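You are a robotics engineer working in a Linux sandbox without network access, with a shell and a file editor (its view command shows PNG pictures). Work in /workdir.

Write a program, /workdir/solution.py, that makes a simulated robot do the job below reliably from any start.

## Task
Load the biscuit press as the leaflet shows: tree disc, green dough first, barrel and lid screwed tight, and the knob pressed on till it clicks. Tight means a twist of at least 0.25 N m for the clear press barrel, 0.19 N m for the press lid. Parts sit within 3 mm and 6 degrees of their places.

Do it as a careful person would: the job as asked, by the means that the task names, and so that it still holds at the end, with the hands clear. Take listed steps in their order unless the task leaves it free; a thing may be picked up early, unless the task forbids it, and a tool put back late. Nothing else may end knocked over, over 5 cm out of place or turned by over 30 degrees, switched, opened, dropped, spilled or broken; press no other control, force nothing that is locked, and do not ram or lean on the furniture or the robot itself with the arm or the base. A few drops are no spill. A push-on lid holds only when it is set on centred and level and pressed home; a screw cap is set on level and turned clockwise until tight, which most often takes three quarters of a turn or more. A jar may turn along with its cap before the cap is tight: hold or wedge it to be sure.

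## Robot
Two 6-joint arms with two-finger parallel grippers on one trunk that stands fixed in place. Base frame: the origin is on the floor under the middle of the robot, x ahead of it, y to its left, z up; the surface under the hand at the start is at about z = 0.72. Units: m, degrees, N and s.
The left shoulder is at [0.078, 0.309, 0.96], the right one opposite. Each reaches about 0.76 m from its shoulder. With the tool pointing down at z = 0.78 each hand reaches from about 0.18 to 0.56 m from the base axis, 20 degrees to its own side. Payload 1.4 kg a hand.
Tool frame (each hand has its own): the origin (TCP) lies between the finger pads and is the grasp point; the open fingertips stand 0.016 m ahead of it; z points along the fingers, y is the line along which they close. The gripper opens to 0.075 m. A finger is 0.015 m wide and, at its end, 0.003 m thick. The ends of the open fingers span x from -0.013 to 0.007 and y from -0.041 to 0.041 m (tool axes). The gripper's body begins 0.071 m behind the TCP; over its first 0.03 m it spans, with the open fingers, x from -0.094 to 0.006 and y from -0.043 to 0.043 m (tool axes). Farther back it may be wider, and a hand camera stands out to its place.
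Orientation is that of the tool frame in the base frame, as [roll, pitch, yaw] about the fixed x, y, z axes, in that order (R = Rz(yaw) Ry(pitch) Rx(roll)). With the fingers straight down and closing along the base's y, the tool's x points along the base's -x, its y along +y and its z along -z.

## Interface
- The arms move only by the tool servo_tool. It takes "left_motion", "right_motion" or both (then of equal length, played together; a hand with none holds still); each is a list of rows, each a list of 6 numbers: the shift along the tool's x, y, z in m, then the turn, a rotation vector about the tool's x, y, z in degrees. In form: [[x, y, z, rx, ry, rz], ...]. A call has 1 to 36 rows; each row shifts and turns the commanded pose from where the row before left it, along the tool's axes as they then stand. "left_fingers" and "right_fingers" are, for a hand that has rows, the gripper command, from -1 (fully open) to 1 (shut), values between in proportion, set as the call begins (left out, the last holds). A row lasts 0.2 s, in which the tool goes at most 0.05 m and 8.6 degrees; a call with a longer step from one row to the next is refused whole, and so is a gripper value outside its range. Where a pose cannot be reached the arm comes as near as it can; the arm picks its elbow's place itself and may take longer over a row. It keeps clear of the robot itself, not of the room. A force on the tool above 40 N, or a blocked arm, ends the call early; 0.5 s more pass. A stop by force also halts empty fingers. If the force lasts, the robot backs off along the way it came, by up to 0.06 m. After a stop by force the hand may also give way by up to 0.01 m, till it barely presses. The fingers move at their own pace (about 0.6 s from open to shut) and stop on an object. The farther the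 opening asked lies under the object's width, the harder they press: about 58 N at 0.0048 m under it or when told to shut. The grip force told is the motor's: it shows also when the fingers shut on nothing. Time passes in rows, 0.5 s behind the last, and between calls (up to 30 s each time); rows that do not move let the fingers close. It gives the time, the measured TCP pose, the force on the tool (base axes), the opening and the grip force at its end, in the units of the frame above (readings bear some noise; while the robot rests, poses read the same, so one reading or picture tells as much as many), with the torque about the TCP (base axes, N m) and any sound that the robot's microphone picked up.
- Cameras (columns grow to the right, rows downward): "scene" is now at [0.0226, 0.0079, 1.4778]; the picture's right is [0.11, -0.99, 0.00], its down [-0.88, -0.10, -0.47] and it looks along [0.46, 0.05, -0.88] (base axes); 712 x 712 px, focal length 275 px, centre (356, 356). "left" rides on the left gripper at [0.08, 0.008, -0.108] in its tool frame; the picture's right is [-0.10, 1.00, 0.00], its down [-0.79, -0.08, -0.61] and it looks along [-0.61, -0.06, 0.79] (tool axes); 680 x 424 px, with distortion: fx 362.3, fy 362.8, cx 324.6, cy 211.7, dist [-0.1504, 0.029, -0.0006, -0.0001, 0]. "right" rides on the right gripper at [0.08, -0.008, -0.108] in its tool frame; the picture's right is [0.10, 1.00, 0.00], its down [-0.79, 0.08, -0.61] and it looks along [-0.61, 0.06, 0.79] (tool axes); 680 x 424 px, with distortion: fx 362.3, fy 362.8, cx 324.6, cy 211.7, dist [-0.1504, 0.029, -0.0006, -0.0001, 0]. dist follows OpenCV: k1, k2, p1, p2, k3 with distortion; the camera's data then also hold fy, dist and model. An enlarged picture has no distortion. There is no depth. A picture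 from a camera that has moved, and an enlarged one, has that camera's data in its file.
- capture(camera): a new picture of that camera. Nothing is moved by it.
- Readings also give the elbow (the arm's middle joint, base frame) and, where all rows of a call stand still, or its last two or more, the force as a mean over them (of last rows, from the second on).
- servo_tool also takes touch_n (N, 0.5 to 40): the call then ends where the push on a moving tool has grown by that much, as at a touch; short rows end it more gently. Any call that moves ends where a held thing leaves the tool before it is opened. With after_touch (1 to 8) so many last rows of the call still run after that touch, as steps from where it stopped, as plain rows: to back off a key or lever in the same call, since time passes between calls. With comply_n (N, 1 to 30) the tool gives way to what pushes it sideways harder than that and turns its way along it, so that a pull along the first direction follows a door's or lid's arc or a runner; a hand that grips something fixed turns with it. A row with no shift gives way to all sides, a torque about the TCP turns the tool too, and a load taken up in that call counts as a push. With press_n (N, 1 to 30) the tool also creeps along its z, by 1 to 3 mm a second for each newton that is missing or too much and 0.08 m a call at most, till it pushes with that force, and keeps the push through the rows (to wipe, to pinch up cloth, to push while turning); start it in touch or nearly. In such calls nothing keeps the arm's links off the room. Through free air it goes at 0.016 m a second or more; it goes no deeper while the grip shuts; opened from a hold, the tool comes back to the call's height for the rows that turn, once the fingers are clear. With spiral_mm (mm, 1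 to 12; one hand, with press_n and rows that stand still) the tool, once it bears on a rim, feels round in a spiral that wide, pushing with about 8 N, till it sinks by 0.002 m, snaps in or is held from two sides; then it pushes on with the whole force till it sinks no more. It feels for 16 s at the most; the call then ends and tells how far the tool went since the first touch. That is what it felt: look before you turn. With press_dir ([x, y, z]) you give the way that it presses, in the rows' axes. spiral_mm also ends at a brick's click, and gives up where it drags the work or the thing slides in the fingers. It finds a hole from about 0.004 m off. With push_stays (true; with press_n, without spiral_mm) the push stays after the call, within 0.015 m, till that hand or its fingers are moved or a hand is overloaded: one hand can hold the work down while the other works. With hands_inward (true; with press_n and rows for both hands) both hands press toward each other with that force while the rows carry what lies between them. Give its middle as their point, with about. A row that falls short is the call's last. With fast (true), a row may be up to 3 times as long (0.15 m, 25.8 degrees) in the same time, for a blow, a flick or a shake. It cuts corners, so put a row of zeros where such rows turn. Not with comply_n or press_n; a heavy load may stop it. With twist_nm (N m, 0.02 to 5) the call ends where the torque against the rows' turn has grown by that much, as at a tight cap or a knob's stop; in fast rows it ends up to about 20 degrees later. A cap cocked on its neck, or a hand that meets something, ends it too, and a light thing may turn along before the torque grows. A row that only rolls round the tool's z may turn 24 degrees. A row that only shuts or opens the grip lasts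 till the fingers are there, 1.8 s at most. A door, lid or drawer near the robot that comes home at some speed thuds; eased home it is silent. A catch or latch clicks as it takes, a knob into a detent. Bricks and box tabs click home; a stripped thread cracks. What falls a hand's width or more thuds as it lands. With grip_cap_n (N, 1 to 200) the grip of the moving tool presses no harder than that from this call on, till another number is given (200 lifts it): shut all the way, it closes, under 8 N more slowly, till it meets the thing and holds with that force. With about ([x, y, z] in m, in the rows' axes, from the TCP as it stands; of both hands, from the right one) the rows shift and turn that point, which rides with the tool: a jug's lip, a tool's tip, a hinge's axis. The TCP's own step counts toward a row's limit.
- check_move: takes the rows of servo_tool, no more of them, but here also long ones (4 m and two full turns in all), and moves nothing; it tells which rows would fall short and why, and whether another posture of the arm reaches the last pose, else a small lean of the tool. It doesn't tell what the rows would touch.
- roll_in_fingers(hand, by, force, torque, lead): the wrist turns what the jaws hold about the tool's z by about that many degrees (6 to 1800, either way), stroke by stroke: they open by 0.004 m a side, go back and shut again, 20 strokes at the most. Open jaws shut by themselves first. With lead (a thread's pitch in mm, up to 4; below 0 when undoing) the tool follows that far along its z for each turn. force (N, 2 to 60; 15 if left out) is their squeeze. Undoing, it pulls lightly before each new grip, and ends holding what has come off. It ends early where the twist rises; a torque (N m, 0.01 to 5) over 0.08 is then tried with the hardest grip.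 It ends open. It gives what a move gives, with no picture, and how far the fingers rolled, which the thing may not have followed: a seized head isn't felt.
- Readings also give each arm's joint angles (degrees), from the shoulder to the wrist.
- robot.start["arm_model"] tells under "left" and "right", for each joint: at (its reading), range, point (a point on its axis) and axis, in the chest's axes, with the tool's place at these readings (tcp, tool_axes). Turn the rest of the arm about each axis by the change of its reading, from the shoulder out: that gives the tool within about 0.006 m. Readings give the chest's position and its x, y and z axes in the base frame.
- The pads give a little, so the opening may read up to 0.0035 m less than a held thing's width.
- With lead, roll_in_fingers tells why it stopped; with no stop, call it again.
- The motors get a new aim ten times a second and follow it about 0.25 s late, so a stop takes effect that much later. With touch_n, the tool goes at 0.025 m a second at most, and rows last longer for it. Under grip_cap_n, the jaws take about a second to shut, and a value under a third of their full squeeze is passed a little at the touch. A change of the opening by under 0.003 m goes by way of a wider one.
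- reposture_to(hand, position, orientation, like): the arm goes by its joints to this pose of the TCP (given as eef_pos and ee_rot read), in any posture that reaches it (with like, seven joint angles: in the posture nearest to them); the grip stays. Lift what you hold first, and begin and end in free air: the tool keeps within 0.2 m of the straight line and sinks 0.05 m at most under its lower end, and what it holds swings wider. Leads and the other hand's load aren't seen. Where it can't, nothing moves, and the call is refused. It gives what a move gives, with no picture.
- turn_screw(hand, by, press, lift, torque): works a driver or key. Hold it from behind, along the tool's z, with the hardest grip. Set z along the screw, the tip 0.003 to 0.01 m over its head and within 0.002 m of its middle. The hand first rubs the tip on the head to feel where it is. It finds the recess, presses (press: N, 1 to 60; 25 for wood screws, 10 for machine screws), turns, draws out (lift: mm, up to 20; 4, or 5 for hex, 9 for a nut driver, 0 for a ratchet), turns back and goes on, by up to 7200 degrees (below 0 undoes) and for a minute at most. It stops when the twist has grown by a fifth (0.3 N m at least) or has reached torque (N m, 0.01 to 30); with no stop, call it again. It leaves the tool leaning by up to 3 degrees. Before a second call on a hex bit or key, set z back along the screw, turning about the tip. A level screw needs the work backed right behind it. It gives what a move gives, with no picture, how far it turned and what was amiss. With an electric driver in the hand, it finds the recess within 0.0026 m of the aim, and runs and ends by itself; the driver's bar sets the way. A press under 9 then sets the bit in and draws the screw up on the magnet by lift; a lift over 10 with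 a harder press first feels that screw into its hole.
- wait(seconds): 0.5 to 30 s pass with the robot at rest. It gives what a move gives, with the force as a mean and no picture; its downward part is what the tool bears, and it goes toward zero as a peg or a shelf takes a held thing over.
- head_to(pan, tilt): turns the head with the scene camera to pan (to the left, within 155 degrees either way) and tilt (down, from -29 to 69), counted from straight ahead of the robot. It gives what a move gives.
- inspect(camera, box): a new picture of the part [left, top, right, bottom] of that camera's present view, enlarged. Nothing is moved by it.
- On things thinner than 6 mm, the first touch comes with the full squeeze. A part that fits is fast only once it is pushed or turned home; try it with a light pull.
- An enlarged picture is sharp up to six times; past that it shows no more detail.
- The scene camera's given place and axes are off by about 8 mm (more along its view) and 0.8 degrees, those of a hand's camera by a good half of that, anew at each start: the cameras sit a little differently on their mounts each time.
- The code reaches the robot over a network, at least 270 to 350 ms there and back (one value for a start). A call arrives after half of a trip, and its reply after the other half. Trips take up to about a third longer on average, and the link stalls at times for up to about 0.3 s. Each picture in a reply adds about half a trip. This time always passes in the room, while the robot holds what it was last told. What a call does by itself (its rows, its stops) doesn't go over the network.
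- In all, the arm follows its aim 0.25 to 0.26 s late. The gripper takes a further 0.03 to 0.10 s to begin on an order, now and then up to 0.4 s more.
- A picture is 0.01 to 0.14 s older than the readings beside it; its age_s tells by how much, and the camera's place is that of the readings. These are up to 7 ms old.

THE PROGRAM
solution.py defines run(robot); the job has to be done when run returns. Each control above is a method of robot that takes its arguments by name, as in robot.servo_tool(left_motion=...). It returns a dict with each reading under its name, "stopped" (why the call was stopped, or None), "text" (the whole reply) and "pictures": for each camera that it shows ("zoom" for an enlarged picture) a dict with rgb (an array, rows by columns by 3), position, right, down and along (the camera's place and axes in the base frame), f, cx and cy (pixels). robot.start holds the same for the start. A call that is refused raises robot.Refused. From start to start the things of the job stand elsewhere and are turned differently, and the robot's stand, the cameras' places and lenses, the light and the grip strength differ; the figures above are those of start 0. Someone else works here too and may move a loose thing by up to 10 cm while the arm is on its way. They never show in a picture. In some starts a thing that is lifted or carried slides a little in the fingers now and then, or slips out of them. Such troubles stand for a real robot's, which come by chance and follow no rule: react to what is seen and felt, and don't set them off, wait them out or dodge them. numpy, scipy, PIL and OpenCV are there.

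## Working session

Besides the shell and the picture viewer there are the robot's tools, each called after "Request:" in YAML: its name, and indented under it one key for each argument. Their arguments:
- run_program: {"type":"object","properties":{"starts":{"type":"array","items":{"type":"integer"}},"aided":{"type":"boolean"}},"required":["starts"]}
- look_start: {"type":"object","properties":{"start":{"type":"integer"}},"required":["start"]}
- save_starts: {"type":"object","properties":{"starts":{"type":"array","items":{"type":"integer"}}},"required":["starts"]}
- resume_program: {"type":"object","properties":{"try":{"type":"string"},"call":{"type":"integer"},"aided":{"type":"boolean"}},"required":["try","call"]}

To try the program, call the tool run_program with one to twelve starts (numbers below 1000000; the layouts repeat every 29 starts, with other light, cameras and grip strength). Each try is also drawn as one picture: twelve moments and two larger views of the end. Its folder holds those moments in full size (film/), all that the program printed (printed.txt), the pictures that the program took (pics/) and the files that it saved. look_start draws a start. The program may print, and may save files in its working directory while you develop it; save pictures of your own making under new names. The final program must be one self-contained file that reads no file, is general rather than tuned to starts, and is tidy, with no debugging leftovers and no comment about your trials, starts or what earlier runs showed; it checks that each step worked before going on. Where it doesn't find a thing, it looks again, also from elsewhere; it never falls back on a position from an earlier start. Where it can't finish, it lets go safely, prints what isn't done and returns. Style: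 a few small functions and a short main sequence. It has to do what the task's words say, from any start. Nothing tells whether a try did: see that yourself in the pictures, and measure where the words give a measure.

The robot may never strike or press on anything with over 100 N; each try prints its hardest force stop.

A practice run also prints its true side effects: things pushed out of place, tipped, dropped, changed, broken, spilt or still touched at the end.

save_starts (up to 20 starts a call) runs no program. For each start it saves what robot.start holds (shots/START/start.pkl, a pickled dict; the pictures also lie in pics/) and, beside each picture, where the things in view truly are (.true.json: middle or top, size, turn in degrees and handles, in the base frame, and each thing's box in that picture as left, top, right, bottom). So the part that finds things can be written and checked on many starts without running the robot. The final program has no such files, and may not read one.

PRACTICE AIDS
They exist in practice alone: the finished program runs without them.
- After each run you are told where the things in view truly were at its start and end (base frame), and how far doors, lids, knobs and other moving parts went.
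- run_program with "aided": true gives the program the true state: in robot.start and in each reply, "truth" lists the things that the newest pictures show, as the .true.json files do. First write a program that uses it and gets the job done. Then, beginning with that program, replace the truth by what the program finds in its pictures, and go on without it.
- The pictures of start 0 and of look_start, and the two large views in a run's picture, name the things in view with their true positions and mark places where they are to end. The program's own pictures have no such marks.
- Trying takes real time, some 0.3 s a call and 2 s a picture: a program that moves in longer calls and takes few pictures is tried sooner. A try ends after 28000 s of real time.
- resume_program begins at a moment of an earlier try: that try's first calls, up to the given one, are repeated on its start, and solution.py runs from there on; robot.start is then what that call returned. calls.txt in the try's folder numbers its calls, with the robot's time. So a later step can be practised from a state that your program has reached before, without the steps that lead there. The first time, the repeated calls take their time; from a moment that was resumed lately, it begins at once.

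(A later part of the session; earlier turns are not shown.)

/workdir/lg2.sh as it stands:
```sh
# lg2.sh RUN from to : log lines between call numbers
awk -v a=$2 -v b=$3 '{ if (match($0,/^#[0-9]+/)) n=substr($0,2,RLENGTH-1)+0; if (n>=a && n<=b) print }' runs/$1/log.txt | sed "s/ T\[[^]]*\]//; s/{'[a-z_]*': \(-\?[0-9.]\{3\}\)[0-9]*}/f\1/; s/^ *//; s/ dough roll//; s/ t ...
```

```bash
cd /workdir && sh lg2.sh 049_start128 295 322 150 | grep -v "would fall" | sed 's/left hand out of reach.*//' | head -24; grep -h "drift" runs/049_start128/log.txt | head -9; sh lg2.sh 049_start132 80 125 170 | grep "see@\|barrel \[" | cut -c1-140; ls runs/049_start132/pics | sed -n 10,32p | tr '\n' ' '
```

```text
#297 l [238.2 177. 866.8] F[0 0 0] w66.8 g0 f-0.7 
#299 l [237.7 175.5 809.8] F[1 1 1] w66.8 g0 
see@300 cream [189.5 157.4 725.2] a[-1.7 0.7] m0.93 d [-2.3 0.7 -3.1]
see@300 cream [189.5 157.3 725.2] a[-1.7 0.8] m0.93 d [-0. -0. -0.]
drift [-40.2 -5.1 8.3] -> [-41.7 -1.5 4.2] offs [0. 0. 0. 6. -0.5 -3.1]
GRIP l 0 s43
#302 l [203.5 141.6 885.] F[2 -1 0] w66.8 g0 
#304 l [205.2 138.4 853.3] F[1 0 1] w66.8 g0 
see@305 cream [194.9 160.8 725.3] a[-1. -0.] m0.98 d [4.7 0.5 1.1]
#307 l [206.1 140.1 850.] F[0 0 2] w66.8 g0 
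#309 l [205.9 140.1 849.4] F[0 0 1] w66.8 g0 
#311 l [206.9 137.8 848.5] F[2 0 0] w66.8 g0 
#313 l [207.7 137.2 848.1] F[0 -1 1] w66.8 g0 
#315 l [208.6 134.7 847.] F[0 0 0] w66.8 g0 
#317 l [208.4 133.3 845.9] F[1 -1 1] w66.8 g0 
#319 l [207.8 132.7 845.4] F[0 0 0] w66.8 g0 
#321 l [208. 130.5 844.6] F[1 0 -1] w66.8 g0 
#322 l [207.9 130.6 844.6] F[1 -2 0] w0.0 g41 f1.0 
!! the fingers missed the cream
   drift [0. 0. 0.] -> [-15.2 3.4 2.] offs [0. 0. 0. 1.2 -2. 0.5]
   drift [-15.3 3.5 2.] -> [-17. 4.5 2.5] offs [0. 0. 0. 1.5 -2. 0.7]
   drift [-17. 4.5 2.5] -> [-18.6 7.2 2.1] offs [0. 0. 0. 1.5 -1.9 1.4]
   drift [0. 0. 0.] -> [-25.8 -10.8 1.7] offs [0. 0. 0. 4.3 -2.6 1.2]
   drift [-25.8 -10.8 1.7] -> [-39.5 -6. 8.3] offs [0. 0. 0. 6.3 -1.1 -3.9]
   drift [-18.7 7.2 2.1] -> [-15.6 0.5 -0.3] offs [0. 0. 0. 1.5 -2. 1.3]
   drift [-15.6 0.7 -0.3] -> [-21.7 5.1 2.7] offs [0. 0. 0. 1.5 -1.9 1.4]
   drift [-21.7 5.1 2.7] -> [-18.9 4.1 4.2] offs [0. 0. 0. 1.6 -1.5 2.2]
   drift [-39.4 -5.9 8.3] -> [-35.6 -5.8 9.5] offs [0. 0. 0. 6.3 -1.1 -4.1]
#81 l [347.1 167.4 993.2] F[1 -1 1] w15.0 g0 f0.6 |barrel [406, 89, 743] y-174.0 t90 |knob [440, 150, 733] y-179.0 t0
see@91 barrel [400.1 36.8 745.6] a[-89.6 -8.1] m0.71 d [-2. -1.4 1.4]
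see@91 barrel [400.1 36.8 745.6] a[-89.6 -8.1] m0.72 d [-0. -0. -0.]
see@94 barrel [399.7 36.6 745.1] a[-89.9 -7.9] m0.72 d [-0.3 -0.2 -0.5]
#97 l [402.2 120.1 759.6] F[0 0 2] w46.2 g55 f1.0 |barrel [405, 89, 743] y-174.0 t90
#99 l [311.4 398.6 900.6] F[1 0 0] w46.2 g55 |barrel [328, 386, 866] y93.0 t179
#101 l [307.7 396.1 828.8] F[-1 0 0] w46.2 g55 |barrel [325, 382, 795] y94.0 t179
see@102 barrel [309.8 381.3 746.8] a[-0.2 0.5] m0.77 d [-0.3 -0.3 -0.5]
#104 l [311.7 397.9 802.9] F[-1 -1 2] w46.2 g55 |barrel [330, 384, 769] y95.0 t179
#106 l [311.8 398.2 803.3] F[0 -1 0] w75.0 g0 f-1.0 |barrel [330, 383, 769] y95.0 t180
see@115 barrel [315.3 383.6 721.4] a[0.8 0.6] m0.64 d [0.4 3.4 -0.4]
see@115 barrel [315.3 383.6 721.4] a[0.8 0.6] m0.64 d [0. -0. 0.]
see@118 barrel [316.4 382.7 720.8] a[0.6 0.4] m0.67 d [0.3 -0.1 -0.7]
#125 l [391.6 27.6 996.4] F[0 1 0] w46.0 g55 |barrel [394, 35, 947] y0.0 t179
002_right.png 006_zoom.json 006_zoom.png 010_zoom.json 010_zoom.png 012_zoom.json 012_zoom.png 013_zoom.json 013_zoom.png 019_zoom.json 019_zoom.png 022_zoom.json 022_zoom.png 034_zoom.json 034_zoom.png 045_zoom.json 045_zoom.png 046_zoom.json 046_zoom.png 051_zoom.json 051_zoom.png 055_zoom.json 055_zoom.png 
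```

```bash
cd /workdir && ls && wc -l src/*.py && cat src/1_geometry.py src/2_shapes.py
```

```text
__pycache__
dev
go.sh
lg.sh
lg2.sh
mk.sh
mkx.sh
pics
runs
shots
sm.sh
solution.py
src
start0
tmp
   87 src/1_geometry.py
  145 src/2_shapes.py
  218 src/3_vision.py
  222 src/4_hand.py
  132 src/5_plan.py
  219 src/6_bench.py
  402 src/7_job.py
 1425 total
"""Loads the biscuit press: tree disc, barrel, green dough, cream dough, plunger, lid, knob.

All parts are solids of revolution. They are found by fitting their outlines to enlarged pictures: first
from the head, then from the hand, which sees the part it holds and the place it goes to in one picture.
Lengths are in m and angles in degrees; a pose is a pair (position, rotation matrix) in the base frame.
"""
import re
from collections import namedtuple
from contextlib import suppress

import cv2
import numpy as np
from scipy.spatial.transform import Rotation

TABLE = 0.72
UP = np.array([0.0, 0.0, 1.0])
MM = 0.001


class Trouble(Exception):
    """A step did not work."""


# ---------------------------------------------------------------- geometry

def norm(v):
    return np.linalg.norm(v, axis=-1)


def unit(v):
    return v / np.maximum(norm(v), 1e-12)[..., None]


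def turn(vector):
    """The rotation matrix for a rotation vector; turn_of is its inverse."""
    return Rotation.from_rotvec(np.array(vector, float), degrees=True).as_matrix()


def turn_of(R):
    return Rotation.from_matrix(R).as_rotvec(degrees=True)


def angle(a, b):
    return np.degrees(np.arctan2(norm(np.cross(a, b)), a @ b))


def swing(a, b):
    """The smallest rotation that takes direction a to direction b."""
    return turn(unit(np.cross(a, b) + [1e-12, 0, 0]) * angle(a, b))


def flat(v):
    return v * [1, 1, 0]


def heading(v):
    return np.degrees(np.arctan2(v[1], v[0]))


def facing(yaw, lean=0.0):
    """The tool pointing down with its jaws level, then leaning so that it points toward yaw."""
    return turn([0, 0, yaw]) @ turn([0, 180 - lean, 0])


def chain(outer, inner):
    """The pose that inner has when it is counted from outer."""
    return outer[0] + outer[1] @ inner[0], outer[1] @ inner[1]


def camera_pose(picture):
    axes = np.array([picture["right"], picture["down"], picture["along"]]).T
    return np.array(picture["position"]), Rotation.from_matrix(axes).as_matrix()


def between(start, end, step, degrees=8.0):
    """Evenly spaced poses after start, up to end."""
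    shift, twist = end[0] - start[0], turn_of(start[1].T @ end[1])
    n = int(np.ceil(max(norm(shift) / step, norm(twist) / degrees, 1)))
    return [(start[0] + shift * k / n, start[1] @ turn(twist * k / n)) for k in range(1, n + 1)]


def grid(spans, steps):
    """Points from -span to span along each axis."""
    axes = [np.arange(-int(span / step), int(span / step) + 1) * step for span, step in zip(spans, steps)]
    return np.stack(np.meshgrid(*axes), -1).reshape(-1, len(axes))


# ---------------------------------------------------------------- the parts

OUTLINE, CREASE, RING = range(3)   # kinds of contour
# A colour is a hue, how far that may be off, and the least and greatest saturation.
RED, GREEN, CREAM = (0, 16, 0.42, 1), (120, 45, 0.22, 1), (41, 13, 0.2, 0.68)
YELLOW, PINK, REDDISH = (46, 14, 0.55, 1), (338, 22, 0.2, 0.62), (2, 11, 0.28, 1)


class Shape:
    """A solid of revolution: its half section as (radius, height) in mm, its sharp corners and printed rings."""

    def __init__(self, name, colour, section, creases=(), rings=()):
        self.name, self.colour, self.creases = name, colour, creases
        self.section, self.rings = np.array(section) * MM, np.array(rings) * MM
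        self.radius, self.height = self.section.max(0)

    def radius_at(self, height):
        """The greatest radius from that height up."""
        return self.section[self.section[:, 1] >= min(height, self.height - 3 * MM), 0].max()

    def hit(self, eye, points):
        """For each point, the least t at which eye + t (point - eye) meets the surface."""
        (r0, z0), (r1, z1) = self.section.T, np.roll(self.section, -1, 0).T
        d = (points - eye)[..., None]
        across, toward, off = d[:, 0] ** 2 + d[:, 1] ** 2, d[:, 0] * eye[0] + d[:, 1] * eye[1], eye[:2] @ eye[:2]
        with np.errstate(all="ignore"):
            t = (z0 - eye[2]) / d[:, 2]
            r = np.sqrt(across * t * t + 2 * toward * t + off)
            first = np.where((z0 == z1) & ((r - r0) * (r - r1) <= 0) & (t > 0), t, np.inf)
            slope = (r1 - r0) / (z1 - z0)
            r_eye, r_step = r0 + slope * (eye[2] - z0), slope * d[:, 2]
            a, b, c = across - r_step ** 2, toward - r_eye * r_step, off - r_eye ** 2
            for sign in (-1, 1):
                t = (sign * np.sqrt(b * b - a * c) - b) / a
                z = eye[2] + t * d[:, 2]
                first = np.where(((z - z0) * (z - z1) <= 0) & (t > 0) & (r0 + r1 > 0), np.minimum(first, t), first)
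        return first.min(1)

    def lines(self, eye, spacing):
        """Rows of (radius, height, bearing, radial and upward run, corner number): all that may be a contour."""
        near, rows = np.arctan2(eye[1], eye[0]), []
        for i, (r, z) in enumerate([*self.section, *[(self.radius + 0.07 * MM, z) for z in self.rings]]):
            n = int(2 * np.pi * r / spacing)
            rows += [(r, z, near + 2 * np.pi * (k + 0.5) / n, 0, 0, i) for k in range(n)]
        for (r, z), (dr, dz) in zip(self.section, np.roll(self.section, -1, 0) - self.section):
            graze = (r + dr / dz * (eye[2] - z)) / norm(eye[:2]) if dz and r + dr / 2 else 1
            n = round(np.hypot(dr, dz) / spacing) if abs(graze) < 1 else 0
            rows += [(r + dr * (k + 0.5) / n, z + dz * (k + 0.5) / n, near + side * np.arccos(graze), dr, dz, -1)
                     for side in (-1, 1) for k in range(n)]
        return np.array(rows)

    def contour(self, eye, spacing):
        """The contour seen from eye, in the part's frame: points, outward normals and kinds."""
        r, z, bearing, dr, dz, corner = self.lines(eye, spacing).T
        c, s = np.cos(bearing), np.sin(bearing)
        points = np.c_[r * c, r * s, z]
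        along = np.where((corner >= 0)[:, None], np.c_[-s, c, dz], np.c_[dr * c, dr * s, dz])
        normals, distance = unit(np.cross(along, points - eye)), norm(points - eye)
        ahead, behind = self.hit(eye, points + normals * 3e-5), self.hit(eye, points - normals * 3e-5)
        normals[behind > ahead] *= -1
        front, back = (np.minimum(ahead, behind) - 1) * distance, (np.maximum(ahead, behind) - 1) * distance
        crease = np.isin(corner, self.creases) & (back > -0.2 * MM)
        kinds = np.where(corner >= len(self.section), RING, np.where(np.isinf(back), OUTLINE, CREASE))
        keep = (kinds == RING) | (abs(front) < 2 * MM) & (crease | (back > 4 * MM))
        return points[keep], normals[keep], kinds[keep]

    def hides(self, eye, points):
        """Which points lie behind the part. The one with printed rings is clear."""
        return (self.hit(eye, points) < 0.997) & (len(self.rings) == 0)


class Stack:
    """Parts on one axis, given as (shape, height of its underside), seen as one."""

    def __init__(self, parts):
        self.rings = np.concatenate([shape.rings + z for shape, z in parts])
        self.name, self.colour, self.parts = "press", None if len(self.rings) else RED, parts
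        self.radius, self.height = np.max([(shape.radius, z + shape.height) for shape, z in parts], 0)

    def radius_at(self, height):
        return max(shape.radius_at(height - z) for shape, z in self.parts if height < z + shape.height + MM)

    def contour(self, eye, spacing):
        pieces = [(z, *shape.contour(eye - z * UP, spacing)) for shape, z in self.parts if shape in (FOOT, BARREL, LID)]
        points, normals, kinds = (np.concatenate(c) for c in zip(*[(p + z * UP, n, k) for z, p, n, k in pieces]))
        nearer = points + unit(eye - points) * 2 * MM
        keep = ~np.any([shape.hides(eye - z * UP, nearer - z * UP) for shape, z in self.parts], 0)
        return points[keep], normals[keep], kinds[keep]

    def hides(self, eye, points):
        return np.any([shape.hit(eye - z * UP, points - z * UP) < 0.997 for shape, z in self.parts], 0)


DISC_SECTION = [(0, 0), (23.5, 0), (23.5, 2.5), (0, 2.5)]
ROLL_SECTION = [(0, 0), (17.3, 0), (18.4, 1.1), (18.75, 17), (18.5, 31.8), (17.8, 33.1), (16.5, 33.8), (0, 33.8)]
FOOT = Shape("press foot", RED, [(33, 0), (35.8, 0), (35.9, 3), (28.45, 12), (28.45, 25.8), (25.5, 25.8),
                                 (24.5, 24.8), (24.5, 14), (19, 14), (19, 8), (26, 8)], creases=(4, 5))
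DISC, STAR, HEART = (Shape(name + " disc", colour, DISC_SECTION)
                     for name, colour in (("tree", GREEN), ("star", YELLOW), ("heart", PINK)))
BARREL = Shape("press barrel", None, [(20.5, 0.8), (23.3, 0), (23.8, 1), (23.8, 97), (23.3, 97.8), (20.5, 97)],
               creases=(5,), rings=range(19, 80, 10))
ROLLS = GREEN_ROLL, CREAM_ROLL = [Shape(name + " dough roll", colour, ROLL_SECTION)
                                  for name, colour in (("green", GREEN), ("cream", CREAM))]
PLUNGER = Shape("press plunger", None, [(0, 0), (19.9, 0), (19.9, 10), (19, 11), (6, 11), (6, 79.2), (3.9, 80),
                                        (3.8, 92), (2, 93.6), (0, 93.6)], creases=(2,))
LID = Shape("press lid", RED, [(25, 0), (28, 0), (28, 14.2), (25.7, 16.9), (6.4, 16.9), (6.4, 10.8), (7.8, 9.4),
                               (25, 9.4)], creases=(4, 6))
KNOB = Shape("plunger knob", RED, [(4.3, 0), (13, 0), (14.3, 11), (19, 13.5), (19, 21), (13.7, 25.2), (0, 25.5),
                                   (0, 12), (4.3, 12)], creases=(1, 4))


class Body(namedtuple("Body", "shape base axis match", defaults=(UP, 0.0))):
    """A part at a place: the middle of its underside, its axis, and the share of its contour that was seen."""

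    def at(self, height):
        return self.base + self.axis * height

    @property
    def middle(self):
        return self.at(self.shape.height / 2)

    @property
    def seen(self):
        return self.match > (0.33 if len(self.shape.rings) else 0.47)

    def carried(self, pose):
        return self._replace(base=pose[0] + pose[1] @ self.base, axis=pose[1] @ self.axis)

    def seen_from(self, pose):
        return self._replace(base=(self.base - pose[0]) @ pose[1], axis=self.axis @ pose[1])

    def contour(self, eye, spacing):
        R = swing(UP, self.axis)
        points, normals, kinds = self.shape.contour((eye - self.base) @ R, spacing)
        return points @ R.T + self.base, normals @ R.T, kinds

    def hides(self, eye, points):
        R = swing(UP, self.axis)
        return self.shape.hides((eye - self.base) @ R, (points - self.base) @ R)


def centred(shape, middle, axis, match=0.0):
    return Body(shape, middle - axis * shape.height / 2, axis, match)
```

```bash
cd /workdir && cat src/3_vision.py src/4_hand.py
```

```text
# ---------------------------------------------------------------- seeing

# The planes that bound a finger, as normal and distance (mm) in the tool frame, y counted from its pad.
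FINGER_FACES = np.array([(1, 0, 0, 7.7), (0, 0, 1, 16.7), (-1, 0, 0.79, 19.5), (0, -1, 0, 0.5), (0, 1, 0.2, 6.6)])


def balanced(rgb):
    """The picture without the colour cast that its greyest pixels show."""
    some = rgb[::7, ::7].reshape(-1, 3) + 1.0
    some = some[(some.min(1) > 0.7 * some.max(1)) & (some.min(1) > 60) & (some.max(1) < 250)]
    cast = np.median(some / some.mean(1, keepdims=True), 0) if len(some) > 200 else 1
    return np.float32(rgb / cast)


class View:
    """An enlarged picture and the pose of its camera. `jaws` gives the tool's pose and opening, if it is in view."""

    def __init__(self, picture, pose, jaws=None):
        self.rgb = balanced(picture["rgb"])
        self.f, self.centre = picture["f"], np.array([picture["cx"], picture["cy"]]) - 0.5
        self.eye, self.R = pose
        self.size = np.array(self.rgb.shape[1::-1])
        self.jaws, self.maps = jaws, {}

    def pixels(self, points):
        v = (points - self.eye) @ self.R
        return v[..., :2] / np.maximum(v[..., 2:], MM) * self.f + self.centre

    def pitch(self, point):
        """The length that one pixel covers at a point."""
        return max((point - self.eye) @ self.R[:, 2], 0.05) / self.f

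    def toward(self, point, height):
        """The point at that height which is seen in the same direction."""
        return self.eye + (point - self.eye) * (height - self.eye[2]) / (point[2] - self.eye[2])

    def behind_fingers(self, points):
        (p, R, width), hidden = self.jaws, False
        limits = FINGER_FACES[:, 3] * MM + FINGER_FACES[:, 1] * width / 2
        for faces in (FINGER_FACES[:, :3] @ R.T, FINGER_FACES[:, :3] * [1, -1, 1] @ R.T):
            rate = (points - self.eye) @ faces.T
            t = (limits - faces @ (self.eye - p)) / (rate + 1e-12)
            hidden |= np.where(rate < 0, t, 0).max(1) < np.minimum(np.where(rate >= 0, t, 1).min(1), 1)
        return hidden

    def shows(self, points, others=()):
        """Which points are in the picture, hidden neither by the fingers nor by the other bodies."""
        uv = self.pixels(points)
        seen = ((uv > 4) & (uv < self.size - 5)).all(-1)
        if self.jaws:
            seen &= ~self.behind_fingers(points)
        for other in others:
            seen &= ~other.hides(self.eye, points)
        return seen

    def coloured(self, colour):
        """Per pixel, whether it has that colour."""
        if colour not in self.maps:
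            hue, spread, least, most = colour
            h, s, v = cv2.split(cv2.cvtColor(cv2.GaussianBlur(self.rgb, (0, 0), 0.8), cv2.COLOR_RGB2HSV))
            off = abs((h - hue + 180) % 360 - 180)
            self.maps[colour] = np.float32((off < spread) & (s > least) & (s <= most) & (v > 25))
        return self.maps[colour]

    def grain(self, colour, blur):
        """Per pixel, the direction of edges as (cos, sin) of the doubled angle, fading where there are none."""
        if (colour, blur) not in self.maps:
            image = self.coloured(colour) if colour else np.log(self.rgb[..., 1] + 30)
            image = cv2.GaussianBlur(image, (0, 0), 0.7)
            gx, gy = cv2.Sobel(image, -1, 1, 0), cv2.Sobel(image, -1, 0, 1)
            tensor = cv2.GaussianBlur(np.dstack([gx * gx - gy * gy, 2 * gx * gy, gx * gx + gy * gy]), (0, 0), 0.7)
            floor = 2.0 if colour else 3 * np.median(tensor[..., 2]) + 1e-3
            self.maps[colour, blur] = cv2.GaussianBlur(tensor[..., :2] / (tensor[..., 2:] + floor), (0, 0), blur)
        return self.maps[colour, blur]

    def busy(self, colour):
        """Per pixel, whether that colour or, with none, a good many edges are close by."""
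        if colour:
            return cv2.dilate(self.coloured(colour), np.ones((41, 41)))
        return np.float32(cv2.blur(norm(self.grain(None, 1.0)), (41, 41)) > 0.15)

    def bare(self):
        """Per pixel, whether it is on the bare table top: the largest patch that is light, grey and even."""
        rgb = cv2.GaussianBlur(self.rgb, (0, 0), 1.2) + 10
        even = norm(cv2.morphologyEx(np.log(rgb), cv2.MORPH_GRADIENT, np.ones((4, 4)))) < 0.2
        grey = np.uint8(even & (rgb.min(2) > 0.72 * rgb.max(2)) & (rgb.mean(2) > 0.58 * np.median(rgb)))
        patches = cv2.connectedComponents(cv2.erode(grey, np.ones((9, 9))))[1]
        return np.float32(patches == 1 + np.bincount(patches.ravel(), minlength=2)[1:].argmax())


def sample(image, uv):
    return cv2.remap(image, uv.astype(np.float32), None, cv2.INTER_LINEAR)


def agreement(view, contour, shifts, colour, blur):
    """How well a contour runs along the picture's edges after each of the shifts, from -1 to 1."""
    points, normals, kinds = contour
    n = unit(view.pixels(points + normals * 1e-4) - view.pixels(points))
    doubled, scores = np.c_[n[:, 0] ** 2 - n[:, 1] ** 2, 2 * n[:, 0] * n[:, 1]], []
    for some in np.array_split(shifts, len(shifts) // 2000 + 1):
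        uv = view.pixels(points + some[:, None])
        score = np.einsum("ijk,jk->i", sample(view.grain(colour, blur), uv), doubled) / len(points)
        scores.append(score * sample(view.coloured(colour), uv - n * (2 + 2 * blur)).mean(1) if colour else score)
    return np.concatenate(scores)


def search(view, guess, shifts, step, others=()):
    """The guess, moved by the best of the shifts."""
    points, normals, kinds = guess.contour(view.eye, 4 * MM if guess.shape is BARREL else 2 * MM)
    keep = view.shows(points, others) & ((kinds == OUTLINE) | (guess.shape.colour is None))
    if keep.sum() < 15:
        return guess._replace(match=0.0)
    blur = max(0.5, round(step / view.pitch(guess.middle)) / 2)
    scores = agreement(view, (points[keep], normals[keep], kinds[keep]), shifts, guess.shape.colour, blur)
    return guess._replace(base=guess.base + shifts[scores.argmax()], match=scores.max())


def edge_offsets(view, uv, n, rings, reach):
    """Along each normal: how many pixels off the clearest edge (or dark line) lies, and how clear it is."""
    steps = np.arange(-np.ceil(reach) - 3, np.ceil(reach) + 3.1, 0.5)
    across = uv[:, None] + steps[:, None] * n[:, None]
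    strip = np.mean([sample(view.rgb, across + k * n[:, None, ::-1] * [1, -1]) for k in (-1.5, -0.5, 0.5, 1.5)], 0)
    grey = strip[..., 1] + strip[..., 2]
    line = np.minimum(grey[:, :-10], grey[:, 10:]) / 2 + (grey[:, :-10] + grey[:, 10:]) / 4 - grey[:, 5:-5]
    clear = np.where(rings[:, None], line, norm(strip[:, 7:-3] - strip[:, 3:-7]))
    before, peak, after, steps = clear[:, :-2], clear[:, 1:-1], clear[:, 2:], steps[6:-6]
    peaks = np.maximum(peak, 0) * ((peak >= before) & (peak >= after))
    best = np.arange(len(uv)), np.argmax(np.sqrt(peaks) * np.exp(-0.5 * (steps / reach) ** 2), 1)
    fine = (before - after)[best] / np.minimum((before + after - 2 * peak)[best], -1e-6)
    return steps[best[1]] + 0.25 * np.clip(fine, -1, 1), peaks[best]


def snap(view, contour, pivot, reach, play, tilted):
    """The small shift and turn about pivot that lay a contour on the picture's edges, and the share that fits.

    play gives how far the result may stray (m, degrees); tilted is the turn already used up."""
    points, normals, kinds = contour
    uv = view.pixels(points)
    n = (view.pixels(points + normals * 1e-4) - uv) / 1e-4
    offsets, clear = edge_offsets(view, uv, unit(n), kinds == RING, reach)
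    J = np.c_[normals, np.radians(np.cross(points - pivot, normals))] * norm(n)[:, None]
    prior, x = np.repeat(2 / np.array(play), 3) ** 2, np.zeros(6)
    for scale in np.geomspace(reach, max(reach / 5, 0.4), 8):
        w = clear ** 2 / (clear ** 2 + 50) / (1 + ((offsets - J @ x) / scale) ** 2) ** 2
        x = np.linalg.solve((J.T * w) @ J + np.diag(prior), (J.T * w) @ offsets - prior * np.r_[0, 0, 0, tilted])
    return x[:3], x[3:], np.mean((abs(offsets - J @ x) < np.maximum(0.7, 0.2 * MM * norm(n))) & (clear > 4))


def fit(view, guess, slack=2 * MM, play=(0.02, 10), others=()):
    """The body near the guess whose contour lies on the picture's edges."""
    body, pitch = guess, view.pitch(guess.middle)
    for reach in np.geomspace(max(slack / pitch, 3), 2, 6):
        contour = body.contour(view.eye, max(3 * pitch, MM))
        keep = view.shows(contour[0], others)
        if keep.sum() < 15:
            return guess._replace(match=0.0)
        tilted = turn_of(swing(guess.axis, body.axis))
        shift, twist, match = snap(view, [c[keep] for c in contour], body.middle, reach, play, tilted)
        body = centred(body.shape, body.middle + shift, turn(twist) @ body.axis, match)
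    return body


def refine(view, guess, slack, play, others=()):
    """Like fit, but not misled by printed rings, which also fit one ring higher or lower."""
    found = [fit(view, guess, slack, play, others)]
    if len(guess.shape.rings):
        found += [fit(view, found[0]._replace(base=found[0].at(k * 10 * MM)), MM, play, others) for k in (-1, 1)]
    return best(found)


def best(bodies):
    return max(bodies, key=lambda body: body.match)


def locate(view, guess, spread, depth, others=()):
    """Finds a part up to `spread` beside the guess and up to `depth` before or behind it."""
    step = max(spread / 20, 0.6 * MM)
    shifts = grid([spread, spread, depth], [step, step, 4 * MM]) @ swing(UP, guess.middle - view.eye).T
    return refine(view, search(view, guess, shifts, step, others), 1.5 * MM + step, (0.02, 10), others)


def seek(view, guess, spread, others=()):
    """Finds a part close to the guess or, as long as it fits only so-so, up to `spread` and some degrees off it."""
    found = locate(view, guess, 0.008, 0.004, others)
    for tilt in sorted(grid([7, 7, 0], [7, 7, 1]) @ swing(UP, guess.axis).T, key=norm):
        for middle, share, far in ((guess.middle, 1, spread), (found.middle, 0.5, 0.004)):
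            if found.match < (0.6 if len(guess.shape.rings) else 0.78):
                tilted = centred(guess.shape, middle, turn(share * tilt) @ guess.axis)
                found = best([found, locate(view, tilted, far, max(far / 2.5, 0.004), others)])
    return found


def swivel(view, guess, span):
    """The guess, turned about the vertical within so many degrees and shifted a little, where it fits best."""
    axes = turn(np.linspace(-0.6, 0.6, 9)[:, None] * span * UP) @ guess.axis
    shifts = grid([0.009, 0.009, 0], [MM, MM, 1])
    return best(search(view, centred(guess.shape, guess.middle, axis), shifts, MM) for axis in axes)


def scan(view, models, cells):
    """Shifts the models all over the cells, each 8 cm square; returns the bodies that fit best."""
    shape, shifts = models[0].shape, grid([0.04, 0.04, 0], [2 * MM, 2 * MM, 1])
    busy, rough = view.busy(shape.colour), []
    for guess in [model._replace(base=model.base + cell) for model in models for cell in cells]:
        some = shifts[sample(busy, view.pixels(guess.middle + shifts)[None])[0] > 0.5]
        rough += [search(view, guess, some, 1.5 * MM)] if len(some) else []
    rough = sorted(rough, key=lambda body: -body.match)[:4 if shape.colour else 12]
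    if len(models) > 1:
        rough = [swivel(view, body, 360 / len(models)) for body in rough]
    play = 0.015, 25 if shape in ROLLS or len(models) > 1 else 3
    found = [refine(view, body, 2 * MM, play) for body in rough if body.match > min(0.2, 250 * view.pitch(body.base))]
    for body in sorted(found, key=lambda body: -body.match)[:2 if len(shape.rings) else 0]:
        along = unit(view.toward(body.middle, body.base[2]) - body.base if len(models) < 2 else np.cross(body.axis, UP))
        found += [refine(view, body._replace(base=body.base + along * k * MM), 2 * MM, play)
                  for k in (-18, -12, -6, 6, 12, 18)]
    return found


# ---------------------------------------------------------------- an arm

WIDEST = 0.075
JOINT_RANGES = np.array([(-148, 62), (-88, 118), (30, 165), (-88, 88), (8, 172), (-118, 118)])
FRICTION = np.array([0.3, 0.75, 0.55, 0.4, 0.35, 0.35])  # degrees by which friction lets a joint trail its aim
STIFFNESS = np.radians([80, 80, 80, 10, 10, 10])         # N m per degree
MISREAD = np.array([0.2, 0.2, 0.2, 3.0, 3.0, 3.0])       # degrees by which a joint's reading may be off
FINGERTIP = np.array([(-6, 0, 16), (7, 0, 16)]) * MM     # its corners in the tool frame
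FINGER_EDGES = [((7, 2.75, 14.5), (7, 7.5, -12)), ((7, 7.5, -12), (7.2, 14.8, -30)), ((5, 0.26, 16), (-6, 0.26, 16)),
                ((6.5, 0.8, 15.5), (6.5, 1.7, 15.5)), ((-6, 0.26, 16), (-30.5, 0.68, -15))]   # mm, y from the pad


def forward(sign, q):
    """The tool pose of the left (sign 1) or right arm; the joints' axes; the TCP's way per radian of each."""
    axes = [(0, 0, -sign), (0, 1, 0), (0, 1, 0), (0, 1, 0), (0, 0, sign), (-sign, 0, 0)]
    links = [(0.02, 0, 0), (0, 0, 0.264), (0.245, 0, 0.06), (0.074, 0, 0), (0, 0, 0), (0.1663, 0, -0.044)]
    p, R, hinges = np.array([0.06, 0.3 * sign, 0.96]), np.eye(3), []
    for axis, link, degrees in zip(np.array(axes), links, q - [0, 0, 90, 0, 90, 0]):
        hinges.append((p, R @ axis))
        R = R @ turn(axis * degrees)
        p = p + R @ link
    places, axes = np.array(hinges).transpose(1, 0, 2)
    return (p, R @ turn([0, 90, 0])), axes, np.cross(axes, p - places)


def joints(sign, p, R):
    """The joint angles for one or many tool poses; NaN when out of reach."""
    wrist = p - R @ [0.044, 0, 0.1663] - [0.06, 0.3 * sign, 0.96]
    swivel = np.arctan2(wrist[..., 1], wrist[..., 0])
    local = Rotation.from_rotvec(-swivel[..., None] * UP) * Rotation.from_matrix(R @ turn([0, -90, 0]))
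    pitch, yaw, roll = local.as_euler("YZX").T
    x, z = norm(wrist[..., :2]) - 0.02 - 0.074 * np.cos(pitch), wrist[..., 2] + 0.074 * np.sin(pitch)
    upper, lower = 0.264, np.hypot(0.245, 0.06)
    with np.errstate(invalid="ignore"):
        bend = np.arccos((x * x + z * z - upper ** 2 - lower ** 2) / (2 * upper * lower))
    shoulder = np.arctan2(x, z) - np.arctan2(lower * np.sin(bend), upper + lower * np.cos(bend))
    elbow = bend + np.arctan2(0.06, 0.245)
    return np.degrees([-sign * swivel, shoulder, elbow, pitch - shoulder - elbow + np.pi / 2,
                       sign * yaw + np.pi / 2, -sign * roll]).T


def fit_fingers(view, width):
    """The camera's pose in the tool frame, from how it sees the fingers, and the share of their edges that fits."""
    ends = np.array(FINGER_EDGES) * MM + [0, width / 2, 0]
    start, end = np.concatenate([ends, ends * [1, -1, 1]]).transpose(1, 0, 2)
    points = np.concatenate([start + (end - start) * share for share in np.linspace(0.05, 0.95, 12)])
    normals = unit(np.cross(np.tile(end - start, (12, 1)), points - view.eye))
    contour = points, normals, np.full(len(points), OUTLINE)
    shifts = grid([0.012, 0.014, 0.024], [MM, MM, 2 * MM]) @ view.R.T
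    view.eye = view.eye - shifts[agreement(view, contour, shifts, None, 2.5).argmax()]
    for reach in (7, 5, 3, 2, 2):
        shift, twist, match = snap(view, contour, view.eye, reach, (0.02, 0.2), np.zeros(3))
        view.eye, view.R = view.eye - shift, turn(-twist) @ view.R
    return (view.eye, view.R), match


class Hand:
    """An arm with its gripper and camera. Its angles are the readings plus offsets that the camera finds."""

    def __init__(self, robot, side):
        self.robot, self.side, self.sign = robot, side, 1 if side == "left" else -1
        self.reply, self.lens = robot.start, robot.capture(camera=side)["pictures"][side]
        (p, R), (eye, axes) = self.reading, camera_pose(self.lens)
        self.mount, self.mount_match = ((eye - p) @ R, R.T @ axes), 0.0   # the camera's pose in the tool frame
        self.offsets, self.doubt = np.zeros(6), np.diag(MISREAD ** 2)     # true less read angles; their covariance
        self.aim, self.trail = self.angles, FRICTION   # the commanded angles; how far each joint lags behind them
        self.drift, self.unsure = np.zeros(3), 0.03    # where it sees things less where the head does; how far off
        self.bound, self.failed = [], []               # the orientation it last set out for; those that led to trouble
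        self.held = None                               # the part in the fingers, in the tool frame

    def read(self, name):
        return np.array(self.reply[f"{self.side}_{name}"])

    @property
    def reading(self):
        return self.read("eef_pos"), Rotation.from_euler("xyz", self.read("ee_rot"), degrees=True).as_matrix()

    @property
    def angles(self):
        return joints(self.sign, *self.reading) + self.offsets

    @property
    def pose(self):
        return self.pose_at(self.angles)

    @property
    def width(self):
        return float(self.read("gripper_width"))

    @property
    def load(self):
        return self.held.carried(self.pose)

    def pose_at(self, q):
        return forward(self.sign, q)[0]

    def leeway(self, q):
        """The degrees left to the nearest joint limit."""
        low, high = JOINT_RANGES.T + self.offsets
        return np.nan_to_num(np.minimum(q - low, high - q).min(-1), nan=-90)

    def outward(self, point):
        """The level way from the shoulder to a point."""
        return flat(point - [0.06, 0.3 * self.sign, 0])

    def line(self, start, end, step):
        return [joints(self.sign, *pose) for pose in between(start, end, step)]

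    def follow(self, path, width=None):
        """Leads the aim through a list of joint angles."""
        if not np.isfinite(path).all():
            raise Trouble("a pose is out of reach")
        poses = [self.pose_at(self.aim - self.offsets)]
        for q in path:
            poses += between(poses[-1], self.pose_at(q - self.offsets), 0.048, 8.4)
        rows = [np.r_[(b[0] - a[0]) @ a[1], turn_of(a[1].T @ b[1])].round(7).tolist() for a, b in zip(poses, poses[1:])]
        fingers = {} if width is None else {self.side + "_fingers": max(1 - 2 * float(width) / WIDEST, -1.0)}
        for k in range(0, len(rows), 36):
            motion = {self.side + "_motion": rows[k:k + 36]}
            verdict = self.robot.check_move(**motion)["text"] if len(rows) > 2 else ""
            if any(float(m) > 0.015 or float(d) > 5 for m, d in re.findall(r"by ([\d.]+) m and ([\d.]+) deg", verdict)):
                raise Trouble("a pose is out of reach")
            self.reply = self.robot.servo_tool(**motion, **fingers)
            if self.reply["stopped"]:
                self.aim = self.angles
                raise Trouble(f"the {self.side} arm was stopped")
            self.aim = joints(self.sign, *poses[:k + 37][-1]) + self.offsets
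        if self.held and width is None and not self.grips(self.held.shape):
            raise Trouble(f"the {self.held.shape.name} has slipped")

    def fingers(self, width):
        self.follow([self.aim], width)

    def solve(self, pose):
        q = joints(self.sign, *pose)
        if self.leeway(q) < -4:
            raise Trouble("a pose is out of reach")
        return q

    def go(self, pose, step=0.02, push=0.0):
        """Moves the aim in a line. With push, it ends so that the soft joints bear down with that many N."""
        q = self.solve(pose)
        q = q - push * forward(self.sign, q)[2][:, 2] / STIFFNESS
        self.follow(self.line(self.pose_at(self.aim), self.pose_at(q), step))

    def nudge(self, pose, step=0.008, free=True):
        """A straight move that leads each joint, from the outset, by as much as its friction makes it trail."""
        before, gap, q = self.angles, self.aim - self.angles, self.solve(pose)
        way = np.clip((q - before) / (0.7 * FRICTION), -1, 1)
        lead = np.clip(gap + way * np.maximum(self.trail - np.sign(way) * gap, 0), -1.3 * self.trail, 1.3 * self.trail)
        start = before + 0.2 * gap + 0.8 * lead
        self.follow([start, *self.line(self.pose_at(start), self.pose_at(q + lead), step)])
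        if free:
            self.learn(np.sign(way) * ((self.angles - before) * way > 0.25))

    def learn(self, way):
        """After a free move in which the joints last turned that way: corrects what is known of aim and friction."""
        gap = np.clip(self.aim - self.angles, -2 * self.trail, 2 * self.trail)
        surplus = way * gap - abs(way) * self.trail
        self.aim = self.angles + gap - 0.25 * way * surplus
        self.trail = np.clip(self.trail + 0.1 * surplus, 0.5 * FRICTION, 2 * FRICTION)

    def settle(self, pose, within, tries, point=(0, 0, 0), step=0.008):
        """Nudges till a point of the tool frame is within so many mm (x, y, z) of its goal, or something resists."""
        for _ in range(tries):
            p, R = self.pose
            if norm((pose[0] - p + (pose[1] - R) @ point) / within) < MM and norm(turn_of(R.T @ pose[1])) < 1.5:
                break
            self.nudge(pose, step)
            if self.read("force")[2] > 18:
                break

    def zoom(self, points, margin):
        """An enlarged picture of points that are given in the tool frame."""
        v, lens = (points - self.mount[0]) @ self.mount[1], self.lens
        depth, size = np.maximum(v[:, 2:], 0.05), np.array(lens["rgb"].shape[1::-1])
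        xy = np.concatenate([(v[:, :2] + k * margin) / depth for k in (-1, 1)])
        uv = xy * (1 + lens["dist"][0] * np.minimum(norm(xy)[:, None] ** 2, 1)) * lens["f"] + [lens["cx"], lens["cy"]]
        low, high = np.clip([uv.min(0), uv.max(0)], 0, size)
        half = size / 2 * max(*((high - low) / size), 0.17)
        middle = np.clip((low + high) / 2, half, size - half)
        box = [int(x) for x in (*(middle - half), *(middle + half))]
        return self.robot.inspect(camera=self.side, box=box)["pictures"]["zoom"]

    def look(self, bodies, margin):
        """A view that takes in the bodies and a margin around them."""
        (p, R), camera = self.pose, chain(self.pose, self.mount)
        points = np.concatenate([body.contour(camera[0], 8 * MM)[0] for body in bodies])
        return View(self.zoom((points - p) @ R, margin), camera, (p, R, self.width))

    def calibrate(self):
        """Finds where the camera truly sits, unless that is known already."""
        if self.mount_match < 0.8:
            view = View(self.zoom(np.zeros((1, 3)), 0.042), self.mount)
            self.mount, self.mount_match = max(fit_fingers(view, self.width), (self.mount, self.mount_match),
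                                               key=lambda fitted: fitted[1])

    def own(self, body):
        """A body that the head has seen, where this hand expects it."""
        return body._replace(base=body.base + self.drift)

    def level(self, seen, blur):
        """Learns the offsets from an upright body whose tilt was measured to `blur` degrees; returns it as now seen."""
        pose, axes, _ = forward(self.sign, self.angles)
        H, P = axes[:, :2].T, self.doubt + np.diag((0.08 * MISREAD) ** 2)
        tilt, weight = turn_of(swing(seen.axis, UP))[:2], np.linalg.inv(H @ P @ H.T + np.eye(2) * blur ** 2)
        gain = P @ H.T @ weight * (seen.match > 0.55) / max(tilt @ weight @ tilt / 16, 1)
        self.offsets, self.aim, self.doubt = self.offsets + gain @ tilt, self.aim + gain @ tilt, P - gain @ H @ P
        return seen.seen_from(pose).carried(self.pose)

    def compare(self, seen, known):
        """Learns the drift from a body that hand and head have both seen, unless it has been moved in between."""
        change, limit = seen.middle - self.own(known).middle, 0.028 + self.unsure
        if norm(change) > limit:
            self.drift = self.drift + unit(change) * 0.008
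            raise Trouble(f"the {seen.shape.name} is not where it was")
        self.drift, self.unsure = self.drift + change, 0.0

    def grips(self, shape):
        return abs(self.width + 2 * MM - FITS[shape].width) < 4 * MM
```

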